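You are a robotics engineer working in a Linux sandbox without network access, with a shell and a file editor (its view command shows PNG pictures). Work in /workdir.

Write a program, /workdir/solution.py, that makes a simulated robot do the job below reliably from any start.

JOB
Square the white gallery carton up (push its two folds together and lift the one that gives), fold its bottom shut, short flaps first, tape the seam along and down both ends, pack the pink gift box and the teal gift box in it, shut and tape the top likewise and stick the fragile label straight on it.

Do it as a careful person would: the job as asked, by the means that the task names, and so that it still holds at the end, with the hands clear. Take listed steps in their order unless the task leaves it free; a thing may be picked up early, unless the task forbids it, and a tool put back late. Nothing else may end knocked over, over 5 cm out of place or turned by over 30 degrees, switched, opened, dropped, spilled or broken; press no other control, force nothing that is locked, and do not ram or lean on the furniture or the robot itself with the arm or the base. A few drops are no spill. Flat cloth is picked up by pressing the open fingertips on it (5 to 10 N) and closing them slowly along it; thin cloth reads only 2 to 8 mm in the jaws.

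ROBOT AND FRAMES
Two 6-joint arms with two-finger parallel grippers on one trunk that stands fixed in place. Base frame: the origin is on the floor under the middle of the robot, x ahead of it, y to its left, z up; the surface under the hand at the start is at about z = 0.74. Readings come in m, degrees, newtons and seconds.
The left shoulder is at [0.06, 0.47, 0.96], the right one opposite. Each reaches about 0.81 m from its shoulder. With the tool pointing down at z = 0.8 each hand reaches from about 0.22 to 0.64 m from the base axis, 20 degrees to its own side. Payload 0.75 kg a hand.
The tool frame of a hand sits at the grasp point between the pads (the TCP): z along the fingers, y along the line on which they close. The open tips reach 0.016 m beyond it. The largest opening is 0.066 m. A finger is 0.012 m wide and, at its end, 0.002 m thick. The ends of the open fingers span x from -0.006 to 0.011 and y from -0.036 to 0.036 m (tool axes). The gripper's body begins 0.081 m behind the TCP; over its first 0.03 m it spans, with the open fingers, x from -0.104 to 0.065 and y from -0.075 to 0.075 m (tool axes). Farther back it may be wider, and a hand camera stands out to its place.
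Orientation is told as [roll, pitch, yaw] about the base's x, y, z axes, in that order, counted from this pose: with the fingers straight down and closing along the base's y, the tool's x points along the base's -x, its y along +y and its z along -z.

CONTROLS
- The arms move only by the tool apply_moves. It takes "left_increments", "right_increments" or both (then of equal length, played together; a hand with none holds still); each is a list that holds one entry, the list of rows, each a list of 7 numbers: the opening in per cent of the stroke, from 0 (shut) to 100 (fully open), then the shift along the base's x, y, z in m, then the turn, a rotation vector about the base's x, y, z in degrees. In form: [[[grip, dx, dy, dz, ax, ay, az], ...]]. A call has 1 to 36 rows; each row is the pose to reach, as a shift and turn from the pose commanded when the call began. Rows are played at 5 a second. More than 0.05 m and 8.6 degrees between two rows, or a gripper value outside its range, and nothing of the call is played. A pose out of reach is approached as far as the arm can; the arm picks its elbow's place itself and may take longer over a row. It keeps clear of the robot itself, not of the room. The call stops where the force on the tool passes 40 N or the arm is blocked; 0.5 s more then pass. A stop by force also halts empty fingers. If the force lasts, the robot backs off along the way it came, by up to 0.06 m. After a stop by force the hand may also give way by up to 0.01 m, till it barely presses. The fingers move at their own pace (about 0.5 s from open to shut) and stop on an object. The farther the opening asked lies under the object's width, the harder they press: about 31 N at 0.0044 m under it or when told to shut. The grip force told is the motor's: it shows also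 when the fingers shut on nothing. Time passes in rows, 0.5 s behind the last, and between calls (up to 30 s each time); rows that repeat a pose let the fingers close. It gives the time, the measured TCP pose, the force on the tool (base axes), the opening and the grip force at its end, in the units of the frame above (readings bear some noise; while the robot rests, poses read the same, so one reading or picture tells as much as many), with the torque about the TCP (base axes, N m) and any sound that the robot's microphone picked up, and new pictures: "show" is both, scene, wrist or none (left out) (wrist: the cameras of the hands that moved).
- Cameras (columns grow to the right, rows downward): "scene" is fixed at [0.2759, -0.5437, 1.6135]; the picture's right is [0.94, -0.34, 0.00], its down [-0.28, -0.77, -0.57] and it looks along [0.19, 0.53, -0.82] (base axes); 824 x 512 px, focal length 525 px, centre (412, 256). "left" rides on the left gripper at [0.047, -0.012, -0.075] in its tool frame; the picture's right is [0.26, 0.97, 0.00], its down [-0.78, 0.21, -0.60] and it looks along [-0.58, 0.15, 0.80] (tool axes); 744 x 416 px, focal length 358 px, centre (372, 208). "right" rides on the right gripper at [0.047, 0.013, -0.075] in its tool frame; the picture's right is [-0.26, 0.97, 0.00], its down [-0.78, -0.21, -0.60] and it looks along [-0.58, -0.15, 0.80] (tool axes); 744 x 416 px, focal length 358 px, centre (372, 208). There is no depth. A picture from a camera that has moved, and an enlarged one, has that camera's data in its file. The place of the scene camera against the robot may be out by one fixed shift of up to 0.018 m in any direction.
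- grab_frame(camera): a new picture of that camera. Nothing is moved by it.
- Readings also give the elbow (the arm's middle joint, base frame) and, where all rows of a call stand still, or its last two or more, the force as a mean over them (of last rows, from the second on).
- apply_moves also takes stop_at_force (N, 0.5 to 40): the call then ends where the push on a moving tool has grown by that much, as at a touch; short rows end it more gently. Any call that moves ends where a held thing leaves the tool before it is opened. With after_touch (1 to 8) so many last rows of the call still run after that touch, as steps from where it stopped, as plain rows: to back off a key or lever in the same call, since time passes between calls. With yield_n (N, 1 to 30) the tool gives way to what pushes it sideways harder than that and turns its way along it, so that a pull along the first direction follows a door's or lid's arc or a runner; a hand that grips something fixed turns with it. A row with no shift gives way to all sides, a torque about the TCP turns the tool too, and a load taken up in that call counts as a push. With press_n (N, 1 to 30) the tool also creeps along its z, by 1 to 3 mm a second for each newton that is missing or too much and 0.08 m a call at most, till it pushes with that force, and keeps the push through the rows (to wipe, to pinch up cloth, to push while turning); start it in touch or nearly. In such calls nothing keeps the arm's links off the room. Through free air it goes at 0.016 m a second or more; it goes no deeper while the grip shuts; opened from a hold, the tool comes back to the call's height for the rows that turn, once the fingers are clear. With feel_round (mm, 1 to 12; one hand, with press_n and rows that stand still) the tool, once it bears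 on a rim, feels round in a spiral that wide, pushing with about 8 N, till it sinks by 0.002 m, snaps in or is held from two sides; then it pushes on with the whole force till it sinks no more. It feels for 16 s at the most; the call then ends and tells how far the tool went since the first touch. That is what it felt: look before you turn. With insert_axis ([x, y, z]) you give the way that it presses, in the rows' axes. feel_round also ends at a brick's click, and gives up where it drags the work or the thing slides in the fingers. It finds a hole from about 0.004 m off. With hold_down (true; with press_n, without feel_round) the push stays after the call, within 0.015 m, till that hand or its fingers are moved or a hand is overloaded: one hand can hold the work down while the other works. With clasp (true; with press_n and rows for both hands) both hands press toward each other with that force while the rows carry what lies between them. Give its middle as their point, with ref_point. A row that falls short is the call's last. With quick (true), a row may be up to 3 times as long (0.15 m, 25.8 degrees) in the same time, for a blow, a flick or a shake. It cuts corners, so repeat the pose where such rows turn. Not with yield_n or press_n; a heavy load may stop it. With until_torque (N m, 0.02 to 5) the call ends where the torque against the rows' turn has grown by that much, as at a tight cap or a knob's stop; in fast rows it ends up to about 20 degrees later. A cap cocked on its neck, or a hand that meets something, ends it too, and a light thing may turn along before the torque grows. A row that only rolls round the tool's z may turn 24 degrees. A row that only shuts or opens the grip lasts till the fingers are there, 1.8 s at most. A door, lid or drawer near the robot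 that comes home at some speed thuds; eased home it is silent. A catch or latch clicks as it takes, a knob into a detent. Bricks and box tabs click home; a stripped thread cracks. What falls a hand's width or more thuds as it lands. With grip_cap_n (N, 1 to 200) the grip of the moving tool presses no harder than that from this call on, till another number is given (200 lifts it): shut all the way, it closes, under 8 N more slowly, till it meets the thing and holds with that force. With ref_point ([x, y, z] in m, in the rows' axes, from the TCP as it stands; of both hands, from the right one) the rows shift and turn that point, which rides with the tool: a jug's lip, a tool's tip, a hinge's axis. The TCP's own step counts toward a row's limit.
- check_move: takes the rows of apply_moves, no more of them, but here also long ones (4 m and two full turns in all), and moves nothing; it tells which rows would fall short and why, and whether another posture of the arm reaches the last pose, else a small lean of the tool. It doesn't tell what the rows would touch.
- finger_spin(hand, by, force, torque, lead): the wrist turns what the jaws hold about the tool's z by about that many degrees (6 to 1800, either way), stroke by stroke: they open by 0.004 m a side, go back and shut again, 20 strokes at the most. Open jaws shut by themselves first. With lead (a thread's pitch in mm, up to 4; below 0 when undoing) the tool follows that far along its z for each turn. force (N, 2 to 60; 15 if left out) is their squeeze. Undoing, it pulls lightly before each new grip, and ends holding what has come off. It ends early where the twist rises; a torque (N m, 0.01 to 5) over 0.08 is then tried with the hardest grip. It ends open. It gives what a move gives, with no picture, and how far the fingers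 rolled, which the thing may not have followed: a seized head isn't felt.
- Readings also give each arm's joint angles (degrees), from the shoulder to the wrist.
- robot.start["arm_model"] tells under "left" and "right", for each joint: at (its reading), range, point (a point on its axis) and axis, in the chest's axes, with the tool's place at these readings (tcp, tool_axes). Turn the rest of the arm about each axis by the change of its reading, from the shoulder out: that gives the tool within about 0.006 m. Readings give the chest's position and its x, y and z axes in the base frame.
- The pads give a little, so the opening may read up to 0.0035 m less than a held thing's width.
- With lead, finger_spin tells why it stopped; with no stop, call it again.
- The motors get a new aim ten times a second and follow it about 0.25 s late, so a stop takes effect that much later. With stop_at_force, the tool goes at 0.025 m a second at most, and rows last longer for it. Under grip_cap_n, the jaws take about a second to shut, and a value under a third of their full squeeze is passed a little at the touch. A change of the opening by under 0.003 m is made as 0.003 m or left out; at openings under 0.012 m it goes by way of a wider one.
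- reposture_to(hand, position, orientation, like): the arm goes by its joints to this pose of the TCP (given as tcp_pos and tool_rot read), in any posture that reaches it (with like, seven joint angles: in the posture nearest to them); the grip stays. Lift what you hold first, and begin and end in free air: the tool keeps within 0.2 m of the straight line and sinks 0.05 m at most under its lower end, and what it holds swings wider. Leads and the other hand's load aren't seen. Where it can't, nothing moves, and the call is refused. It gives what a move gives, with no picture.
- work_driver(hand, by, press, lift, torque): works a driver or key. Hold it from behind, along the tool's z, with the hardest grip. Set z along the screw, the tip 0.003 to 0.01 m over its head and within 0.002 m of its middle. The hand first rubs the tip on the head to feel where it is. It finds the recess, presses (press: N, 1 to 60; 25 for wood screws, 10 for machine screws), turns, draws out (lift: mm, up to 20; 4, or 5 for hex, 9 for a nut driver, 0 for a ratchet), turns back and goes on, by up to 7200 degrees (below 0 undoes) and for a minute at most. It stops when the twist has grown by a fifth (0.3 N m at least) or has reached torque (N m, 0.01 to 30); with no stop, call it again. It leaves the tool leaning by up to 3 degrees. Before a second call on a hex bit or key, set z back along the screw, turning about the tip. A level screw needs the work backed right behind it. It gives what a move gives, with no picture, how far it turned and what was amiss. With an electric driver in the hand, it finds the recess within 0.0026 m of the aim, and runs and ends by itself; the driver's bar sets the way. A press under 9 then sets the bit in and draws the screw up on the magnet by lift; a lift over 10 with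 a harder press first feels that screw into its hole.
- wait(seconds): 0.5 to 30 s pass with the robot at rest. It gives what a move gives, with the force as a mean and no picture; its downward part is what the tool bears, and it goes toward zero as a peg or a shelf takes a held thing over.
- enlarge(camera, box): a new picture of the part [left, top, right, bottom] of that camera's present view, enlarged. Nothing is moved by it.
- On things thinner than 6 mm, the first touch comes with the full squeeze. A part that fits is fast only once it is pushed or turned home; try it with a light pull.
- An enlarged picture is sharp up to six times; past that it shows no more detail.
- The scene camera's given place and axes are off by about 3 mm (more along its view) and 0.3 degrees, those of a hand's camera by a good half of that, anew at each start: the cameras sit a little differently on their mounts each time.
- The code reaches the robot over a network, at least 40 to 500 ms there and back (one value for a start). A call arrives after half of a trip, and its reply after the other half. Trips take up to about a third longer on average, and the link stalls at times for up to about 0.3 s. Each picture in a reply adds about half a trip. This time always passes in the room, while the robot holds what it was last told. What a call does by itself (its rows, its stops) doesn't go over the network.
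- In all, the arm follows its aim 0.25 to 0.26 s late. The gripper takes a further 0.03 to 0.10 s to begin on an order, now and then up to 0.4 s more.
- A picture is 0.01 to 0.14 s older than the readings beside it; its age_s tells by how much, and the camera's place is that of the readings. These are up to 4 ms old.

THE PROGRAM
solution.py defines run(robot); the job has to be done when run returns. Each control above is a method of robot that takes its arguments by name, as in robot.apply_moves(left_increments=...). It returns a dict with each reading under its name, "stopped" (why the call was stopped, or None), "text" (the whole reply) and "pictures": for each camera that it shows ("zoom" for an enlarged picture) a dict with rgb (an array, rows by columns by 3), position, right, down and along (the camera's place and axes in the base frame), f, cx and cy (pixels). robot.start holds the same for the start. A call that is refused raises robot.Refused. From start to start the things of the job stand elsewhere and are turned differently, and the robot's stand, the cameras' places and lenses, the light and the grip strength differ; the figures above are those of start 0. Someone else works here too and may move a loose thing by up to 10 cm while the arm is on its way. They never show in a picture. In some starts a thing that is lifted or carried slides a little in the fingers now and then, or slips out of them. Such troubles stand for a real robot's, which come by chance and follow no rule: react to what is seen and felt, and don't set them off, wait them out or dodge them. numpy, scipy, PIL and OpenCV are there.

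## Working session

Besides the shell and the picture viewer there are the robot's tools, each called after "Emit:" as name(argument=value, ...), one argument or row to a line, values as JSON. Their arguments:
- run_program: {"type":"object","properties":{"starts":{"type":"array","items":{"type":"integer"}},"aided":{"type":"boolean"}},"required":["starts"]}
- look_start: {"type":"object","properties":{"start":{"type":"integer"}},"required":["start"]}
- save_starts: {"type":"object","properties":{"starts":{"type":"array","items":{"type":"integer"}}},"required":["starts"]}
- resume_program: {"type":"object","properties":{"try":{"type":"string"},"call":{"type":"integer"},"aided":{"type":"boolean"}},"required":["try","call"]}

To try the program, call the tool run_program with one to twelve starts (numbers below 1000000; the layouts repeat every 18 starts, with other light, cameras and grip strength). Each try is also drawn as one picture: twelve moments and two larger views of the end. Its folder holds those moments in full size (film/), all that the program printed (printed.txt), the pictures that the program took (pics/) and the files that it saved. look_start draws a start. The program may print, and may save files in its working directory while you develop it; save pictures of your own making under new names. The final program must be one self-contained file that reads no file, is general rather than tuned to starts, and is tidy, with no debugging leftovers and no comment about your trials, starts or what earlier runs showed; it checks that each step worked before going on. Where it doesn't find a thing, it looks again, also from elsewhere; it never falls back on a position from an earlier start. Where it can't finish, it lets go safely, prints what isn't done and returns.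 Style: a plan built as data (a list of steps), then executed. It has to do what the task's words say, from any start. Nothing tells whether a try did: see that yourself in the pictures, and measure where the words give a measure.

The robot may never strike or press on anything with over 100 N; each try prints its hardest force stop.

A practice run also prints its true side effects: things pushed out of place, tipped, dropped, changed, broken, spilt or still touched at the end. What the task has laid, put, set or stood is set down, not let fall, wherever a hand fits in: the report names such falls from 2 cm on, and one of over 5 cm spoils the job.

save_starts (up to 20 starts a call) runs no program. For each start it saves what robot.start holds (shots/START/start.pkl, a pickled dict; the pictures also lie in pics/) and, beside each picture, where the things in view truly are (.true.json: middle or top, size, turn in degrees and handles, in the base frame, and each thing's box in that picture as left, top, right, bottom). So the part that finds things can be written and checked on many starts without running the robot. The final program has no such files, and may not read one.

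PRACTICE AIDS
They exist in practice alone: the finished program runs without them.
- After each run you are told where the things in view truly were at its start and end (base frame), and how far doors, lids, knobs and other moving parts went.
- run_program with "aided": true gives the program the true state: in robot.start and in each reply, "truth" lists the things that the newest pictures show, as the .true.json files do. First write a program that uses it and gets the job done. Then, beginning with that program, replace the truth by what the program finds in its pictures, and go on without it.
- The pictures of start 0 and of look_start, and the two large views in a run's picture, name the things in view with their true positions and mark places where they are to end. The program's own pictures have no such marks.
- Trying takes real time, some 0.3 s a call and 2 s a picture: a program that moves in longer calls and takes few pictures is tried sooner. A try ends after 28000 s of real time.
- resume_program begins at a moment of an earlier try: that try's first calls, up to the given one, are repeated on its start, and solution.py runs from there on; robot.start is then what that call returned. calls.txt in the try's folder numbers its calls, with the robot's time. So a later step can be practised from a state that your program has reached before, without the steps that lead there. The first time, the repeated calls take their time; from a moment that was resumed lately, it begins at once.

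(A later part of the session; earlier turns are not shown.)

```bash
cd /workdir && cat src/g_things.py src/p_job.py
```

```text
# ------------------------------------------------------------------ things

LENGTH, WIDTH = 0.2, 0.14    # the carton, between its creases
FLAP, CARD, INSET = 0.07, 0.0035, 0.003
SHORT, LONG, SIDES = (0, 180), (90, 270), (0, 90, 180, 270)
CREASE = {0: 0.047, 90: 0.051, 180: 0.047, 270: 0.051}    # from the middle of each wall
GIFTS = 'pink gift box', 'teal gift box'
GIFT = vec(0.125, 0.056, 0.034)
GIFT_SHAPE, GIFT_LID, GIFT_BASE = (Boxes.spanning((-GIFT[0] / 2, GIFT[0] / 2, -GIFT[1] / 2, GIFT[1] / 2, *span))
                                   for span in ((0, GIFT[2]), (0.014, GIFT[2]), (0, 0.014)))
# The label: x toward its red band. Its feeder has the same frame.
LABEL_END = 0.057
LABEL_SHAPE = Boxes.spanning((-LABEL_END, LABEL_END, -0.038, 0.038, -0.0005, 0))
LABEL_WHITE = Boxes.spanning((-LABEL_END, 0.0365, -0.038, 0.038, -0.0005, 0))
LABEL_BAND = Boxes.spanning((0.0365, LABEL_END, -0.038, 0.038, -0.0005, 0))
FEEDER_TOP = 0.075
FEEDER_LIP = -0.028    # the label stands out beyond this
FEEDER_BODY = Boxes.spanning((-0.022, 0.085, -0.058, 0.058, -FEEDER_TOP, -0.002))
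FEEDER_SHAPE = Boxes.join([FEEDER_BODY, Boxes.spanning((-LABEL_END, 0, -0.038, 0.038, -FEEDER_TOP, 0))])
BOARD_SHAPE = Boxes.spanning(*[(0.03 * k, 0.3, -1, 1, 0.09 * k, 0.09 * k + 0.09) for k in range(3)])
CLUTTER_SHAPE = Boxes.spanning((0.2, 1, -1, 1, 0, 0.11))    # where things may stand that are not yet found
# The tape gun, lying on its side: x toward the nose, z along the rollers.
GUN_ROLL, ROLL_RADIUS, HUB_RADIUS, TAPE_HALF = vec(0.036, 0.0105, 0), 0.054, 0.037, 0.024
GUN_ROLLER, ROLLER_RADIUS = vec(0.143, -0.051, 0), 0.012
GUN_HANDLE = Boxes.spanning((-0.15, -0.023, -0.0275, -0.007, -0.016, 0.013))
GUN_SHAPE = Boxes.join([GUN_HANDLE, Boxes.spanning(
    (-0.016, 0.092, -0.03, 0.047, -0.029, 0.029), (0, 0.076, -0.046, 0.063, -0.029, 0.029),
    (0.09, 0.134, -0.055, 0, -0.029, 0.026), (0.131, 0.155, -0.0635, -0.0395, -0.029, 0.026))])


class Thing:
    """A rigid thing: its frame, its shape in that frame, its colour, and the parts with and without this colour."""
    spread = 0.01, 0.01, 4    # how far a fit may take the parameters of varied()
    period = 360              # turned by so much, its forms look the same

    def __init__(self, frame, shape, colour=None, coloured=None, plain=None):
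        self.frame, self.shape, self.colour = frame, shape, colour
        self.parts = [coloured or shape] + ([plain] if plain else [])

    def boxes(self):
        return self.shape.at(self.frame)

    def body(self):
        return Boxes.join(self.parts).at(self.frame)

    def coloured_toward(self, eye, points):
        """Whether the eye, looking toward each point, sees the thing's colour."""
        coloured, *plain = (part.at(self.frame).entries(eye, points).max(-1).min(0) for part in self.parts)
        return coloured < (plain[0] if plain else np.inf)

    def edges(self):
        return self.body().edges(0.005)

    def at(self, frame):
        thing = copy.copy(self)
        thing.frame = frame
        return thing

    def moved(self, x, y, turn):
        return self.at(self.frame.turned(rz(turn), self.frame.p) + vec(x, y, 0))

    def varied(self, parameters):
        return self.moved(*parameters)

    def forms(self):
        """How the thing may look if it is not quite as expected."""
        return [self]

    def on_table(self):
        return self.at(self.frame + Z * (TABLE_TOP - self.boxes().lowest()))

    def own_shape(self):
        return self.boxes().at(self.frame.inverse())


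class Gift(Thing):
    """A gift box; it is known by the colour of its lid."""
    period = 180

    def __init__(self, frame, colour):
        super().__init__(frame, GIFT_SHAPE, colour, GIFT_LID, GIFT_BASE)
        self.handled = False

    def forms(self):
        """Once it has been handled, it may have come to lie on any face and any way round."""
        if not self.handled:
            return [self]
        ups = sorted([*self.frame.R.T, *-self.frame.R.T], key=lambda up: -up[2])
        return [self.at(self.frame.righted(up)).on_table().moved(0, 0, turn) for turn in (0, 90) for up in ups]

    def middle(self):
        return self.frame(0, 0, GIFT[2] / 2)

    def is_upright(self):
        return self.frame.R[2, 2] > 0.7


def disc(middle, radius, half):
    """A cylinder along z, made of boxes."""
    turns = rz(np.arange(0, 180, 15))
    return Boxes(np.tile(middle, (len(turns), 1)), turns, vec(radius, 0.1316 * radius, half))


def ring(middle, radius, step):
    """Points round a circle about z, and its directions there."""
    turns = rz(np.arange(0, 360, step))
    return middle + radius * turns[..., 0], turns[..., 1]


def strip(a, b, width, z0, z1):
    """A box on the left of the line from a to b, between two heights."""
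    a, b = vec(*a, 0), vec(*b, 0)
    return Boxes.spanning((0, np.linalg.norm(b - a), 0, width, z0, z1)).at(Frame(a, rz(heading(b - a))))


class Gun(Thing):
    """The tape gun; it is known by its red handle and its amber tape, which the grey side plate may hide."""
    band = strip((0.125, -0.039), (0.085, 0.033), 0.0003, -TAPE_HALF, TAPE_HALF)
    bright = Boxes.join([GUN_HANDLE, disc(GUN_ROLL, ROLL_RADIUS, TAPE_HALF), band])
    dull = Boxes.join([disc(GUN_ROLLER, ROLLER_RADIUS, 0.026),
                       strip((0.072, 0.028), (-0.035, 0.028), 0.056, -0.03, -0.027),
                       strip((0.15, -0.042), (0.072, 0.028), 0.015, -0.03, -0.027),
                       strip((0, -0.0335), (0.12, -0.052), 0.035, -0.03, -0.027)])

    def __init__(self, frame):
        super().__init__(frame, GUN_SHAPE, 'glowing', self.bright, self.dull)

    def forms(self):
        """It lies on its side plate or, once dropped, on the other side."""
        return [self.at(Frame(self.frame.p, rz(heading(self.frame.R[:, 0])) @ rx(roll))).on_table()
                for roll in (0, 180)]

    def edges(self):
        rings = [ring(GUN_ROLL + Z * TAPE_HALF, HUB_RADIUS, 7.5)] + [
            ring(middle + Z * side * half, radius, step) for side in (-1, 1) for middle, radius, half, step in
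            ((GUN_ROLL, ROLL_RADIUS, TAPE_HALF, 7.5), (GUN_ROLLER, ROLLER_RADIUS, 0.026, 6))]
        points, ways = self.band.edges(0.004)
        lengthwise = np.abs(ways[:, 2]) < 0.5
        points, ways = map(np.concatenate, zip(GUN_HANDLE.edges(0.008), (points[lengthwise], ways[lengthwise]), *rings))
        return self.frame(points), ways @ self.frame.R.T


class Carton(Thing):
    """The carton. Its frame lies in its middle, x along the seams, z toward the flaps in work.
    A wall is named by the heading of its outer face, a flap by its wall and its end (1 upper, -1 lower).
    Skew is how far the short walls are turned from square; flap angles count inward from straight."""
    period = 180

    def __init__(self, frame, skew, flaps, front):
        super().__init__(frame, None, 'white')
        self.skew, self.flaps, self.front = skew, flaps, front

    @property
    def spread(self):
        """A flap stays straight until it is bent; the carton can rock only where it stands on its flaps."""
        in_work = self.frame.R[2, 2] > 0.7 and not self.is_shut(1)
        flaps = [10 if end == 1 and in_work or 4 < self.flaps[side, end] < 80 else 0.3
                 for end in (1, -1) for side in SIDES]
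        rock = 0.8 if abs(self.frame.R[2, 2]) > 0.7 else 0.05
        return 0.01, 0.01, 4, rock, rock, 5, *flaps

    def is_shut(self, end):
        return min(self.flaps[side, end] for side in LONG) >= 85

    def bent(self, flaps, skew=None):
        return Carton(self.frame, self.skew if skew is None else skew, {**self.flaps, **flaps}, self.front)

    def varied(self, p):
        flaps = zip([(side, end) for end in (1, -1) for side in SIDES], p[6:])
        carton = self.bent({flap: self.flaps[flap] + change for flap, change in flaps}, self.skew + p[5])
        rocked = spin(vec(p[3], p[4], 0) + rotvec(self.level().R @ self.frame.R.T))
        return carton.at(self.frame.turned(rocked, self.frame.p)).moved(*p[:3]).on_table()

    def resting(self):
        """The frames in which it can come to rest on an end or a wall, the nearest first."""
        ups = [self.frame.R[:, 2], -self.frame.R[:, 2]] + [self.wall(side).R[:, 0] for side in SIDES]
        return [self.frame.righted(up) for up in sorted(ups, key=lambda up: -up[2]) if up[2] > 0.15]

    def level(self):
        return self.resting()[0]

    def forms(self):
        """Let go aslant, it falls either way; with no flap folded it shears; untaped flaps spring open."""
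        if self.level().R[2] @ self.frame.R[2] < 0.98:
            return [self.at(frame).on_table() for frame in self.resting()]
        if max(self.flaps.values()) < 15:
            return [self] + [self.sheared(skew).on_table()
                             for skew in (-88, -63, -40, -15, 5) if abs(skew - self.skew) > 10]
        if min(self.flaps[side, 1] for side in LONG) > 30:
            return [self, self.bent({(side, 1): 52 if self.is_shut(1) else 90 for side in LONG})]
        return [self]

    def base(self):
        """The middle of the front wall's inner face: x away from the upper flaps, z into the carton."""
        return self.wall(self.front) @ Frame(-X * CARD / 2, -np.column_stack([Z, Y, X]))

    def sheared(self, skew):
        """The carton with another skew, its front wall left where it is."""
        carton = self.bent({}, skew)
        return carton.at(carton.frame + (self.base().p - carton.base().p))

    def from_other_end(self):
        """The same carton, with z toward its other flaps."""
        return Carton(Frame(self.frame.p, self.frame.R @ rx(180)), -self.skew,
                      {(-side % 360, -end): angle for (side, end), angle in self.flaps.items()}, -self.front % 360)

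    def facing(self, way):
        """The same carton, with x the way along its seams that is nearer to this one."""
        if self.frame.R[:, 0] @ way >= 0:
            return self
        return Carton(Frame(self.frame.p, self.frame.R @ rz(180)), self.skew,
                      {((side + 180) % 360, end): angle for (side, end), angle in self.flaps.items()},
                      (self.front + 180) % 360)

    def wall(self, side):
        """A wall's frame: x out of its face, z toward the upper flaps."""
        if side in SHORT:
            R, middle = rz(side + self.skew), rz(side) @ X * LENGTH / 2
        else:
            R, middle = rz(side), rz(side + self.skew) @ X * WIDTH / 2
        return self.frame @ Frame(middle + R @ X * CARD / 2, R)

    def flap(self, side, end=1, angle=None):
        """A flap's frame: x out of its face, z from its crease to its edge."""
        angle = self.flaps[side, end] if angle is None else angle
        return self.wall(side) @ Frame(Z * end * CREASE[side], rx(90 - 90 * end) @ ry(-angle))

    def boxes(self):
        parts = []
        for side in SIDES:
            half = (WIDTH if side in SHORT else LENGTH) / 2
            wall = Boxes.spanning((-CARD / 2, CARD / 2, -half, half, -CREASE[side], CREASE[side]))
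            flap = Boxes.spanning((-CARD / 2, CARD / 2, INSET - half, half - INSET, 0, FLAP))
            parts += [wall.at(self.wall(side))] + [flap.at(self.flap(side, end)) for end in (1, -1)]
        return Boxes.join(parts)

    def body(self):
        """It is too dark inside to see through the middle."""
        across = WIDTH / 2 * cosd(self.skew)
        screen = Boxes.spanning((-LENGTH / 2, LENGTH / 2, -across, across, -0.001, 0.001))
        return Boxes.join([self.boxes(), screen.at(self.frame)])

    def coloured_toward(self, eye, points):
        """The cut edges of the flaps are brown, and so is the tape on a shut end."""
        body = self.body()
        entries = body.entries(eye, points)
        box = entries.max(-1).argmin(0)
        entry = entries[box, np.arange(len(points))]
        hit = eye + (points - eye) * np.minimum(entry.max(-1, keepdims=True), 9)
        outer = ((hit - body.middle[box]) * body.axes[box, :, 2]).sum(1) > 0.004 - FLAP / 2
        cut = (box % 3 > 0) & (entry.argmax(-1) > 0) & outer
        _, y, z = self.frame.local(hit).T
        taped = (np.abs(y) < TAPE_HALF) & np.where(z > 0, self.is_shut(1), self.is_shut(-1))
        return np.isfinite(entry[:, 0]) & (box < 12) & ~cut & ~taped

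    def edges(self):
        return self.boxes().edges(0.01)


def flat_carton():
    """The carton as it comes: on its front wall, with its bottom flaps toward the robot."""
    flaps = {(side, end): 0.0 for side in SIDES for end in (1, -1)}
    return Carton(Frame(vec(0, 0, 0), np.column_stack([Y, -Z, -X])), -88.0, flaps, 90).on_table()




# ------------------------------------------------------------------ the job

FAULTS = Trouble, LookupError, ValueError    # after any of these, the hands are cleared and the step is taken up again


class Job(Packing):
    """Works through the steps, and clears up after those that go wrong."""

    def __init__(self, robot):
        super().__init__(robot)
        self.calibrated = False
        self.things['clutter'] = Thing(Frame(Z * TABLE_TOP), CLUTTER_SHAPE)

    def is_calibrated(self):
        return self.calibrated

    def get_bearings(self):
        self.overview = self.view('scene', self.robot.start['pictures']['scene'])
        self.find_flat_carton()
        self.calibrated = self.calibrate()

    def all_found(self):
        return 'clutter' not in self.things

    def find_things(self):
        wanted = {'gun': Gun(Frame(Z * 0)).on_table(),
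                  **{name: Gift(Frame(Z * TABLE_TOP), name.split()[0]) for name in GIFTS},
                  'feeder': Thing(Frame(Z * 0), FEEDER_SHAPE, 'grey', Boxes.join([FEEDER_BODY, LABEL_WHITE])).on_table()}
        for name, thing in wanted.items():
            if name not in self.things:
                self.search(name, thing)
        del self.things['clutter']

    def recover(self, trouble=None):
        """Gets the hands clear and sets down what they hold, except the label while there is hope for it."""
        had_gun = 'gun' not in self.things and self.all_found()
        for h in HANDS:
            if h in self.held and isinstance(trouble, Slipped):
                self.release(h, self.opening[h])
            elif h in self.held and self.held[h].name == 'carton':
                self.go(h, self.aim(h) - Z * (self.carried(h).boxes().lowest() - TABLE_TOP), 0.008)
                self.release(h, 0.03)
        for h in HANDS[::-1]:
            self.withdraw(h)
        for h, held in list(self.held.items()):
            if held.name == 'gun':
                self.lay_gun(held.thing.frame)
            elif held.name != 'label' or trouble is None:
                self.put_down(h, held.thing.frame)
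            self.rest(h)
        if had_gun:
            self.see('gun')

    def achieve(self, step):
        """Checks, acts and checks again, till the step's aim is met or its attempts are used up."""
        for attempt in range(step.attempts + 1):
            try:
                if step.check(self, *step.arguments):
                    return True
                if attempt < step.attempts:
                    step.act(self, *step.arguments)
                    for h in HANDS:
                        self.withdraw(h)
            except FAULTS as trouble:
                print(f'{step.what}: {trouble}')
                with contextlib.suppress(*FAULTS):
                    self.recover(trouble)
        return False


Step = namedtuple('Step', 'what check act arguments attempts', defaults=((), 4))


def shutting(end):
    return [Step(f'stand the carton with its {end} up', Job.stands, Job.stand, (end, FOLDING_PLACE), 6),
            Step(f'fold the short flaps of the {end}', Job.short_flaps_shut, Job.fold_short_flaps, (), 6),
            Step(f'fold the long flaps of the {end}', Job.long_flaps_folded, Job.fold_long_flaps),
            Step(f'tape the {end}', Job.is_taped, Job.tape)]


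PLAN = [Step('find the carton and calibrate on it', Job.is_calibrated, Job.get_bearings),
        Step('find the other things', Job.all_found, Job.find_things),
        Step('square the carton up', Job.is_square, Job.square_up, (), 10),
        *shutting('bottom'),
        Step('turn the carton over', Job.stands, Job.stand, ('top', FILLING_PLACE), 8),
        *[Step(f'pack the {name}', Job.is_packed, Job.pack, (name,), 12) for name in GIFTS],
        *shutting('top'),
        Step('put the gun back', Job.gun_is_home, Job.return_gun),
        Step('lay the label on', Job.is_labelled, Job.lay_label),
        Step('press the label down', Job.label_is_fast, Job.dab_label)]


def run(robot):
    job = Job(robot)
    for i, step in enumerate(PLAN):
        if not job.achieve(step):
            with contextlib.suppress(*FAULTS):
                job.recover()
            print('Not done: ' + '; '.join(later.what for later in PLAN[i:]))
            return
    print('The carton is packed, taped and labelled.')
```

```bash
cd /workdir && cat src/h_sight.py src/i_eyes.py
```

```text
# ------------------------------------------------- fitting shapes to pictures

STEPS = 24    # samples on either side of an edge
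SURE = 0.7    # the share of a thing's border that has to be borne out


class Outline:
    """The edges of a thing that one view shows: pixels, normals, and on which side the thing lies."""

    def __init__(self, view, thing):
        points, ways = thing.edges()
        body, eye = thing.body(), view.frame.p
        index = np.nonzero(view.shows(points))[0]
        index = index[~body.grown(-0.0003).hide(eye, points[index])]
        along = view.project(points[index] + 0.001 * ways[index]) - view.project(points[index])
        scale = view.f / view.frame.local(points[index])[:, 2]
        clear = np.linalg.norm(along, axis=1) > 0.00025 * scale
        self.view, self.index, self.scale = view, index[clear], scale[clear]
        self.points, self.along = points[self.index], unit(along[clear])
        self.pixels, self.normals = view.project(self.points), self.along[:, ::-1] * vec(1, -1)
        beside = self.pixels + np.multiply.outer(vec(-0.002, -0.0005, 0.0005, 0.002),
                                                 self.normals * self.scale[:, None])
        coloured = thing.coloured_toward(eye, eye + view.rays(beside.reshape(-1, 2))).reshape(4, -1)
        self.side = np.trunc(vec(1, 1, -1, -1) @ coloured / 2)

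    def offsets(self, points, frame=None):
        """How far across its edge each point of another pose of the thing appears, in metres."""
        return ((self.view.project(points[self.index], frame) - self.pixels) * self.normals).sum(1) / self.scale

    def profiles(self, colour, reach):
        """Across each edge: how much the picture looks like an edge there, and like the thing's border."""
        across = np.linspace(-reach, reach, 2 * STEPS + 1) * self.scale[:, None]
        lines = self.pixels[:, None] + across[..., None] * self.normals[:, None]
        gap = np.maximum(0.8, 1.5 * reach / STEPS * self.scale)[:, None, None] * self.normals[:, None]
        run = (0.0012 * self.scale)[:, None, None] * self.along[:, None]
        change = sum(self.view.tint(lines + gap + k * run) - self.view.tint(lines - gap + k * run) for k in (-1, 0, 1))
        strength = np.linalg.norm(change * vec(1, 1.5, 1.5), axis=-1) / 3
        like = sum(self.view.likeness(colour, lines - k * gap) - self.view.likeness(colour, lines + k * gap)
                   for k in (0.5, 1.5, 3)) / 3
        seen = self.view.within(lines)
        return seen * strength / (strength + 0.15), seen * like * self.side[:, None]

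    def judge(self, colour):
        """Marks the points at which the picture has an edge, and those at which it has the thing's border.
        Gives the evidence for the outline as a whole."""
        edge, border = (profile[:, STEPS - 2:STEPS + 3].max(1) for profile in self.profiles(colour, 0.014))
        inner = self.pixels - self.normals * (self.side * np.maximum(2, 0.002 * self.scale))[:, None]
        self.sharp = edge > 0.4
        coloured = (self.side != 0) & (self.view.likeness(colour, inner[None])[0] > 0.2)
        self.borne = (border > 0.25) | self.sharp & coloured
        return (edge - 0.35).sum() + (border - 0.25 * np.abs(self.side)).sum()


def climb(profiles, slopes, start, reach):
    """The change of parameters, in spreads, that lays the edges best on their profiles."""
    random, n = np.random.default_rng(0), len(start)
    slopes = (slopes * STEPS / reach).astype(np.float32)
    rows = np.arange(len(profiles), dtype=np.float32)
    profiles = profiles.astype(np.float32)

    def score(changes):
        columns = STEPS + changes.astype(np.float32) @ slopes.T
        values = cv2.remap(profiles, columns, np.broadcast_to(rows, columns.shape).copy(), cv2.INTER_LINEAR,
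                           borderValue=0.1)
        return values.sum(1) - ((start + changes) ** 2).sum(1)

    moving = np.maximum((np.abs(slopes) > 0.2 * np.abs(slopes).max(0)).mean(0), 0.02) ** -0.5
    metric = (slopes * moving).T @ (slopes * moving) / len(slopes) / (0.35 * STEPS) ** 2 + np.eye(n)
    spread = np.linalg.inv(metric)
    best, cover = np.zeros(n), spread
    for _ in range(12):
        changes = random.multivariate_normal(best, cover, 300)
        elite = changes[np.argsort(-score(changes))[:30]]
        cover = 0.3 * cover + 0.7 * (elite - best).T @ (elite - best) / len(elite) * 0.7
        best = elite.mean(0)
    for size in (2.0, 0.3):
        for k in range(n):
            changes = best + np.outer(np.linspace(-size, size, 41), np.eye(n)[k]) / np.sqrt(metric[k, k])
            best = changes[np.argmax(score(changes))]
    return best


class Fit:
    """build(parameters), fitted to views. Borne is the share of the thing's border that the pictures
    bear out; slack is how loosely they fix each parameter, in spreads."""

    def __init__(self, build, spread, views, reaches=(0.024, 0.009, 0.004)):
        spread = np.asarray(spread, float)
        p, self.borne, self.merit, self.slack = np.zeros(len(spread)), 0.0, 0.0, np.ones(len(spread))
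        for reach in reaches + (None,):
            self.thing = build(p * spread)
            self.outlines = [o for o in (Outline(view, self.thing) for view in views) if len(o.index)]
            border = sum(np.abs(o.side).sum() for o in self.outlines)
            if border < 8:
                return
            nudged = [build((p + 0.01 * e) * spread).edges()[0] for e in np.eye(len(p))]
            slopes = np.concatenate([np.column_stack([o.offsets(points) / 0.01 for points in nudged])
                                     for o in self.outlines])
            if reach:
                profiles = np.concatenate([sum(o.profiles(self.thing.colour, reach)) for o in self.outlines])
                p = p + climb(profiles, slopes, p, reach)
        for o in self.outlines:
            o.judge(self.thing.colour)
        widest = max(self.outlines, key=lambda o: np.abs(o.side).sum())
        self.borne = max(sum(o.borne.sum() for o in self.outlines) / border,
                         widest.borne.sum() / (np.abs(widest.side).sum() + 5))
        firm = slopes[np.concatenate([o.sharp | o.borne for o in self.outlines])] / 0.004
        self.slack = np.sqrt(np.diag(np.linalg.inv(firm.T @ firm + np.eye(len(p)))))
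        self.merit = self.sure() + self.borne + len(firm) / (len(slopes) + 20)

    def sure(self):
        return self.borne > SURE and (self.slack[:3] < (0.4, 0.4, 0.75)).all()


def border_contrast(thing, views, shifts):
    """For each shift of the thing, how well its colour ends at its border, from -1 to 1."""
    score, count = np.zeros(len(shifts)), np.zeros(len(shifts))
    points, ways = thing.edges()
    some = np.linspace(0, len(points) - 1, min(len(points), 240)).astype(int)
    points, ways = points[some], ways[some]
    tiles = np.round(shifts / 0.12) @ vec(1, 100, 0)
    for view in views:
        for tile in np.unique(tiles):
            here = tiles == tile
            eye = view.frame.p - shifts[here].mean(0)
            aside = unit(np.cross(ways, points - eye))
            behind, ahead = (thing.coloured_toward(eye, points + s * 0.0007 * aside) for s in (-1, 1))
            border = behind != ahead
            if not border.any():
                continue
            outward = aside[border] * np.where(behind[border], 0.007, -0.007)[:, None]
            inner, outer = (view.project(points[border] + s * outward + shifts[here, None]) for s in (-1, 1))
            seen = view.open_at(inner) & view.open_at(outer)
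            contrast = view.likeness(thing.colour, inner) - view.likeness(thing.colour, outer)
            score[here] += (seen * contrast).mean(1)
            count[here] += seen.mean(1)
    return score / (np.maximum(count, 0.6) + 0.2)


def locate(guesses, views, shifts, most=5):
    """The likeliest shifted guesses, no two of them alike."""
    found = []
    for thing in guesses:
        faces = thing.body().faces(3)
        pixels = [view.project(faces + shifts[:, None]) for view in views]
        likely = shifts[np.max([view.open_at(p) * view.likeness(thing.colour, p)
                                for view, p in zip(views, pixels)], axis=(0, 2)) > 0.5]
        if len(likely):
            scores = border_contrast(thing, views, likely)
            found.append((scores.max(), thing.at(thing.frame + likely[np.argmax(scores)])))
    best = []
    for _, thing in sorted(found, key=lambda f: -f[0]):
        if not any(np.abs(thing.edges()[0] - better.edges()[0]).max() < 0.025 for better in best):
            best.append(thing)
        if len(best) == most:
            break
    return best


def evidence(thing, views):
    outlines = [Outline(view, thing) for view in views]
    return sum(outline.judge(thing.colour) for outline in outlines if len(outline.index))


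def best_fit(things, views):
    return max((Fit(thing.varied, thing.spread, views) for thing in things), key=lambda fit: fit.merit, default=None)


def grid(xs, ys, step):
    x, y = np.meshgrid(np.arange(xs[0], xs[1] + 1e-6, step), np.arange(ys[0], ys[1] + 1e-6, step))
    return np.column_stack([x.ravel(), y.ravel(), np.zeros(x.size)])


# ----------------------------------------------------------------- looking

RESTS = [vec(waist, lean, elbow, 0, 180 - lean - elbow, 0) for lean, elbow in ((-15, 125), (-25, 105))
         for waist in range(-50, 71, 20)]
ERROR_SPREAD = np.r_[[1, 1, 1, 3, 3, 4], [4] * 3, [2] * 3, [0.2] * 3]
SCENE_SPREAD = np.r_[[10] * 3, [0.4] * 3]
TABLE_GRID = grid((0.244, 0.72), (-0.74, 0.44), 0.008)
SEARCH_SPOTS = [('right', (0.47, -0.5)), ('left', (0.47, 0.2)), ('right', (0.47, -0.2)), ('left', (0.47, 0)),
                ('right', (0.33, -0.55)), ('right', (0.56, -0.6)), ('right', (0.35, -0.35))]
NEARBY = grid((-0.12, 0.12), (-0.12, 0.12), 0.008)


def looking(h, point, yaw, pitch, roll, distance):
    """The tool frame from which the hand's camera sees the point clear of the fingers."""
    gaze = unit(vec(-0.66, 0.1 if h == 'left' else -0.1, 0.75))
    return placed(point, aimed(yaw, pitch, roll), CAMERA_PLACE[h] + distance * gaze)


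class Eyes(Mover):
    """Takes pictures, and keeps the things' places and the robot's own errors up to date."""

    def __init__(self, robot):
        super().__init__(robot)
        self.held = {}     # hand: what it holds
        self.casts = {}    # each camera's colour cast
        self.overview = None    # a whole picture of the scene camera
        self.views = []         # those of the last glance

    def own_boxes(self, h, q=None):
        return arm_boxes(self.arms[h], self.q(h) if q is None else q, self.tool(h))

    def picture(self, camera, name=None, points=None):
        """A view for finding the named thing; the scene camera's is enlarged round the points."""
        picture = None
        if camera == 'scene' and points is not None:
            pixels, size = self.overview.project(points), np.array(self.overview.rgb.shape[1::-1])
            middle, half = (pixels.min(0) + pixels.max(0)) / 2, np.ptp(pixels, axis=0) / 2 + 0.05 * self.overview.f
            half = np.minimum(max(half / size) * size, size / 2)
            middle = np.clip(middle, half, size - half)
            box = np.r_[middle - half, middle + half].astype(int).tolist()
            picture = self.call('enlarge', camera='scene', box=box)['pictures']['zoom']
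        view = self.view(camera, picture)
        view.arms = Boxes.join([finger_boxes(self.width(h)).at(self.pose(h)) if h == camera else
                                arm_boxes(self.arms[h], self.q(h), hand_boxes(self.width(h))).grown(0.003)
                                for h in HANDS])
        view.blockers = Boxes.join([view.arms] + [thing.boxes() for other_name, thing in self.things.items()
                                                  if other_name not in (name, 'clutter')]
                                   + [load.at(self.pose(h)) for h, load in self.loads.items()
                                      if load is not None and self.held[h].name != name])
        view.cast = self.casts.get(camera, np.zeros(3))
        return view

    def clear_view(self, points, hands=HANDS):
        """Takes out of the scene camera's way whichever of these arms hides the points."""
        points = points[::max(1, len(points) // 150)]
        for h in hands:
            def hidden(q):
                return self.own_boxes(h, q).grown(0.01).hide(self.overview.frame.p, points).mean()
            if hidden(self.goal[h]) > 0.06:
                self.rest(h, hidden)

    def rest(self, h, cost=lambda q: 0):
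        rests = np.array(RESTS)
        free = rests[arm_boxes(self.arms[h], rests, self.tool(h)).gaps(self.surroundings(h), 0.04) > 0.03]
        if not len(free):
            raise Trouble(f'there is no place for the {h} arm to wait')
        self.travel(h, min(free, key=lambda q: cost(q) + abs(q[0] - min(self.goal[h][0], 10)) / 3000))

    def lookouts(self, h, point, distances, facing, within):
        """Joint angles from which the hand's camera sees the point from about this side, the handiest first."""
        def a_look(*option):
            return [looking(h, point, *option)]

        options = [(yaw, pitch, roll, distance) for distance in distances for roll in (0, 60, -60, 120, -120, 180)
                   for pitch in (0, -20, 25, 50) for yaw in range(-90, 91, 30)]
        options = [o for o in options if unit(a_look(*o)[0](CAMERA_PLACE[h]) - point) @ facing >= cosd(within)]
        ranking = self.choose(h, a_look, options, skip=0)
        return [q[0] for score, _, q in ranking if score > 0.6 * ranking[0][0]]

    def point_camera(self, h, point, distance, facing=Z, within=45):
        opening = STROKE if self.loads[h] is None else None
        self.travel(h, self.lookouts(h, point, [distance], facing, within)[0], opening)
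        self.call('wait', seconds=0.5)

    def look(self, h, name, *where):
        self.point_camera(h, *where)
        return self.picture(h, name)

    def survey(self, name, first):
        """Views of the table for finding a thing: this one, then those of the hands from spot after spot."""
        yield first
        for h, spot in SEARCH_SPOTS:
            view = self.look(h, name, vec(*spot, TABLE_TOP), 0.36)
            self.rest(h)
            yield view

    def sight(self, view, carton, spread, reaches):
        """The outline of the flat carton in a view whose camera may be out by this much, or None."""
        middle = carton.frame.p + grid((-0.08, 0.08), (-0.12, 0.12), 0.01)
        middle = middle[view.shows(middle)]
        if len(middle) < 30:
            return None
        view.cast = view.cast + np.median(view.tint(view.project(middle)[None])[0], 0) * vec(0, 1, 1)
        fit = Fit(lambda p: carton.at(carton.frame.turned(spin(p[:3]), view.frame.p) + p[3:]),
                  np.repeat(spread, 3), [view], reaches)
        return fit.outlines[0] if fit.borne > SURE else None

    def adjust(self, carton, outlines):
        """Finds the errors of arms and cameras, and the carton's place, that explain its outlines."""
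        spread = np.r_[ERROR_SPREAD, ERROR_SPREAD, SCENE_SPREAD, 0.02, 0.02, 3]
        points = carton.frame.local(carton.edges()[0])

        def parts(x):
            x = x * spread
            return {'left': x[:15], 'right': x[15:30], None: x[30:36]}, carton.moved(*x[36:])

        def misses(x):
            errors, moved = parts(x)
            offsets = [o.offsets(moved.frame(points), o.view.camera(errors[o.view.arm and o.view.arm.name]))[o.sharp]
                       * np.sqrt(20 / o.sharp.sum()) / 0.0004 for o in outlines]
            return np.concatenate(offsets + [x])

        solution = least_squares(misses, np.zeros(len(spread)), loss='soft_l1', f_scale=3)
        errors, moved = parts(solution.x)
        for h in HANDS:
            self.arms[h].errors = errors[h]
        self.scene_errors = errors[None]
        self.overview.frame = self.overview.camera(self.scene_errors)
        return moved

    def calibrate(self):
        """Looks at the flat carton from all sides with all cameras. Tells whether it lay still meanwhile."""
        carton, outlines = self.things['carton'], []

        def from_above():
            self.clear_view(carton.edges()[0])
            view = self.picture('scene', 'carton', carton.edges()[0])
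            return self.sight(view, carton, (0.4, 0.012), (0.03, 0.012, 0.005))

        first = from_above()
        for h in HANDS:
            point = carton.frame.p + Y * 0.05 * self.arms[h].side
            postures = np.array(self.lookouts(h, point, (0.3, 0.23, 0.38), Z, 58))
            visited, good = [], []
            while len(good) < 6 and len(visited) < 12:
                apart = np.min([np.linalg.norm((postures - q) * vec(2, 1.5, 1.5, 1, 1.5, 0.8), axis=1)
                                for q in visited], axis=0) if visited else -np.arange(len(postures))
                visited.append(postures[np.argmax(apart)])
                self.travel(h, visited[-1], STROKE)
                self.call('wait', seconds=0.6)
                outline = self.sight(self.picture(h, 'carton'), carton, (4, 0.008), (0.07, 0.03, 0.012, 0.005, 0.003))
                if outline is not None:
                    good.append(outline)
            if len(good) < 5:
                return False
            self.casts[h] = np.median([o.view.cast for o in good], 0)
            outlines += good
            self.rest(h)
        last = from_above()
        if first is None or last is None:
            return False
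        _, i, j = np.intersect1d(first.index, last.index, return_indices=True)
        if np.median(np.linalg.norm(first.points[i] - last.points[j], axis=1)) > 0.004:
            return False
        self.casts['scene'] = last.view.cast
        self.things['carton'] = self.adjust(carton, outlines + [first, last])
        return True

    def find_flat_carton(self):
        """The bare wood gives each view's colour cast. The leaflet board is the next white thing behind the carton."""
        table = grid((0.3, 0.7), (-0.45, 0.35), 0.02) + Z * TABLE_TOP
        self.clear_view(table)
        scene = self.picture('scene', 'carton')
        for view in self.survey('carton', scene):
            wood = np.median(view.tint(view.project(table[view.shows(table)])[None])[0], 0)
            view.cast = view.cast + (wood - vec(0, 0.33, 0.04)) * vec(0, 1, 1)
            guesses = locate([flat_carton().moved(0, 0, turn) for turn in range(-30, 31, 6)], [view], TABLE_GRID, 2)
            fit = max((Fit(lambda p: guess.moved(*p), Thing.spread, [view]) for guess in guesses),
                      key=lambda fit: fit.merit, default=None)
            if fit is not None and fit.borne > 0.5:
                break
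        else:
            raise Trouble('the flat carton was not found')
        self.things['carton'], self.casts['scene'] = fit.thing, scene.cast
        x, y, _ = fit.thing.frame.p
        behind = np.arange(x + 0.15, 0.95, 0.005)
        strips = np.stack(np.broadcast_arrays(behind[:, None], y + np.linspace(-0.2, 0.2, 41), TABLE_TOP), -1)
        white = scene.likeness('white', scene.project(strips)).mean(1) > 0.25
        foot = behind[np.argmax(np.r_[white[:-1], True])]
        self.things.setdefault('board', Thing(Frame(vec(foot, 0, TABLE_TOP)), BOARD_SHAPE))

    def match(self, thing, views):
        """The best fit of the thing at its known place or, failing that, anywhere near it."""
        fit = Fit(thing.varied, thing.spread, views)
        if fit.sure() and fit.borne > 0.88:
            return fit
        for form in thing.forms():
            guesses = locate([form.moved(0, 0, turn) for turn in range(-40, 41, 8)], views, NEARBY, 3)
            rival = best_fit(guesses, views)
            if rival and rival.merit > fit.merit + 0.05:
                fit = rival
            if fit.sure() and fit.borne > 0.85:
                break
        return fit

    def adopt(self, name, views):
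        fit = self.match(self.things[name], views)
        if fit.sure():
            self.things[name] = fit.thing
        return fit.sure()

    def glance(self, name, *hands):
        """Tells whether the thing is found with the scene camera and those of these hands, which stay put."""
        points, cameras = self.things[name].edges()[0], hands
        if self.overview.within(self.overview.project(points)).mean() > 0.5:
            self.clear_view(points, [h for h in HANDS if h not in hands])
            cameras = 'scene', *hands
        self.views = [self.picture(camera, name, points) for camera in cameras]
        return bool(cameras) and self.adopt(name, self.views)

    def inspect(self, name):
        """Tells whether the thing is found with the camera of the nearer hand that is free."""
        middle = self.things[name].edges()[0].mean(0)
        for h in sorted(set(HANDS) - set(self.held), key=lambda h: self.arms[h].side * (-0.1 - middle[1])):
            with contextlib.suppress(NoPosture):
                view = self.look(h, name, middle, 0.33)
                self.rest(h)
                return self.adopt(name, [view])
        return False

    def see(self, name):
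        """Finds a thing anew: with the arms out of the way, else from a hand, else all over the table."""
        if not self.glance(name) and not self.inspect(name):
            self.search(name, self.things[name])
        return self.things[name]

    def search(self, name, thing):
        """Looks for a thing all over the table, with the scene camera and then with those of the hands.
        A find that is not plain has to be borne out by a second look."""
        table, known = TABLE_GRID + Z * TABLE_TOP, dict(self.things)
        turns = range(-thing.period // 2, thing.period // 2, 10)
        guesses = [form.moved(0, 0, turn) for form in thing.forms() for turn in turns]
        guesses = [guess.at(guess.frame - guess.frame.p * vec(1, 1, 0)) for guess in guesses]
        self.clear_view(table)
        for view in self.survey(name, self.picture('scene', name, table)):
            fits = [Fit(guess.varied, guess.spread, [view]) for guess in locate(guesses, [view], TABLE_GRID)]
            fits = [fit for fit in fits if fit.sure() and self.room(name, [fit.thing.frame], fit.thing) > -0.015]
            for fit in sorted(fits, key=lambda fit: -fit.merit):
                self.things[name] = fit.thing
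                if fit.borne > 0.96 and view.shows(fit.thing.edges()[0]).mean() > 0.8 or self.inspect(name):
                    return
                self.things = dict(known)
        raise Trouble(f'the {name} was not found')
```

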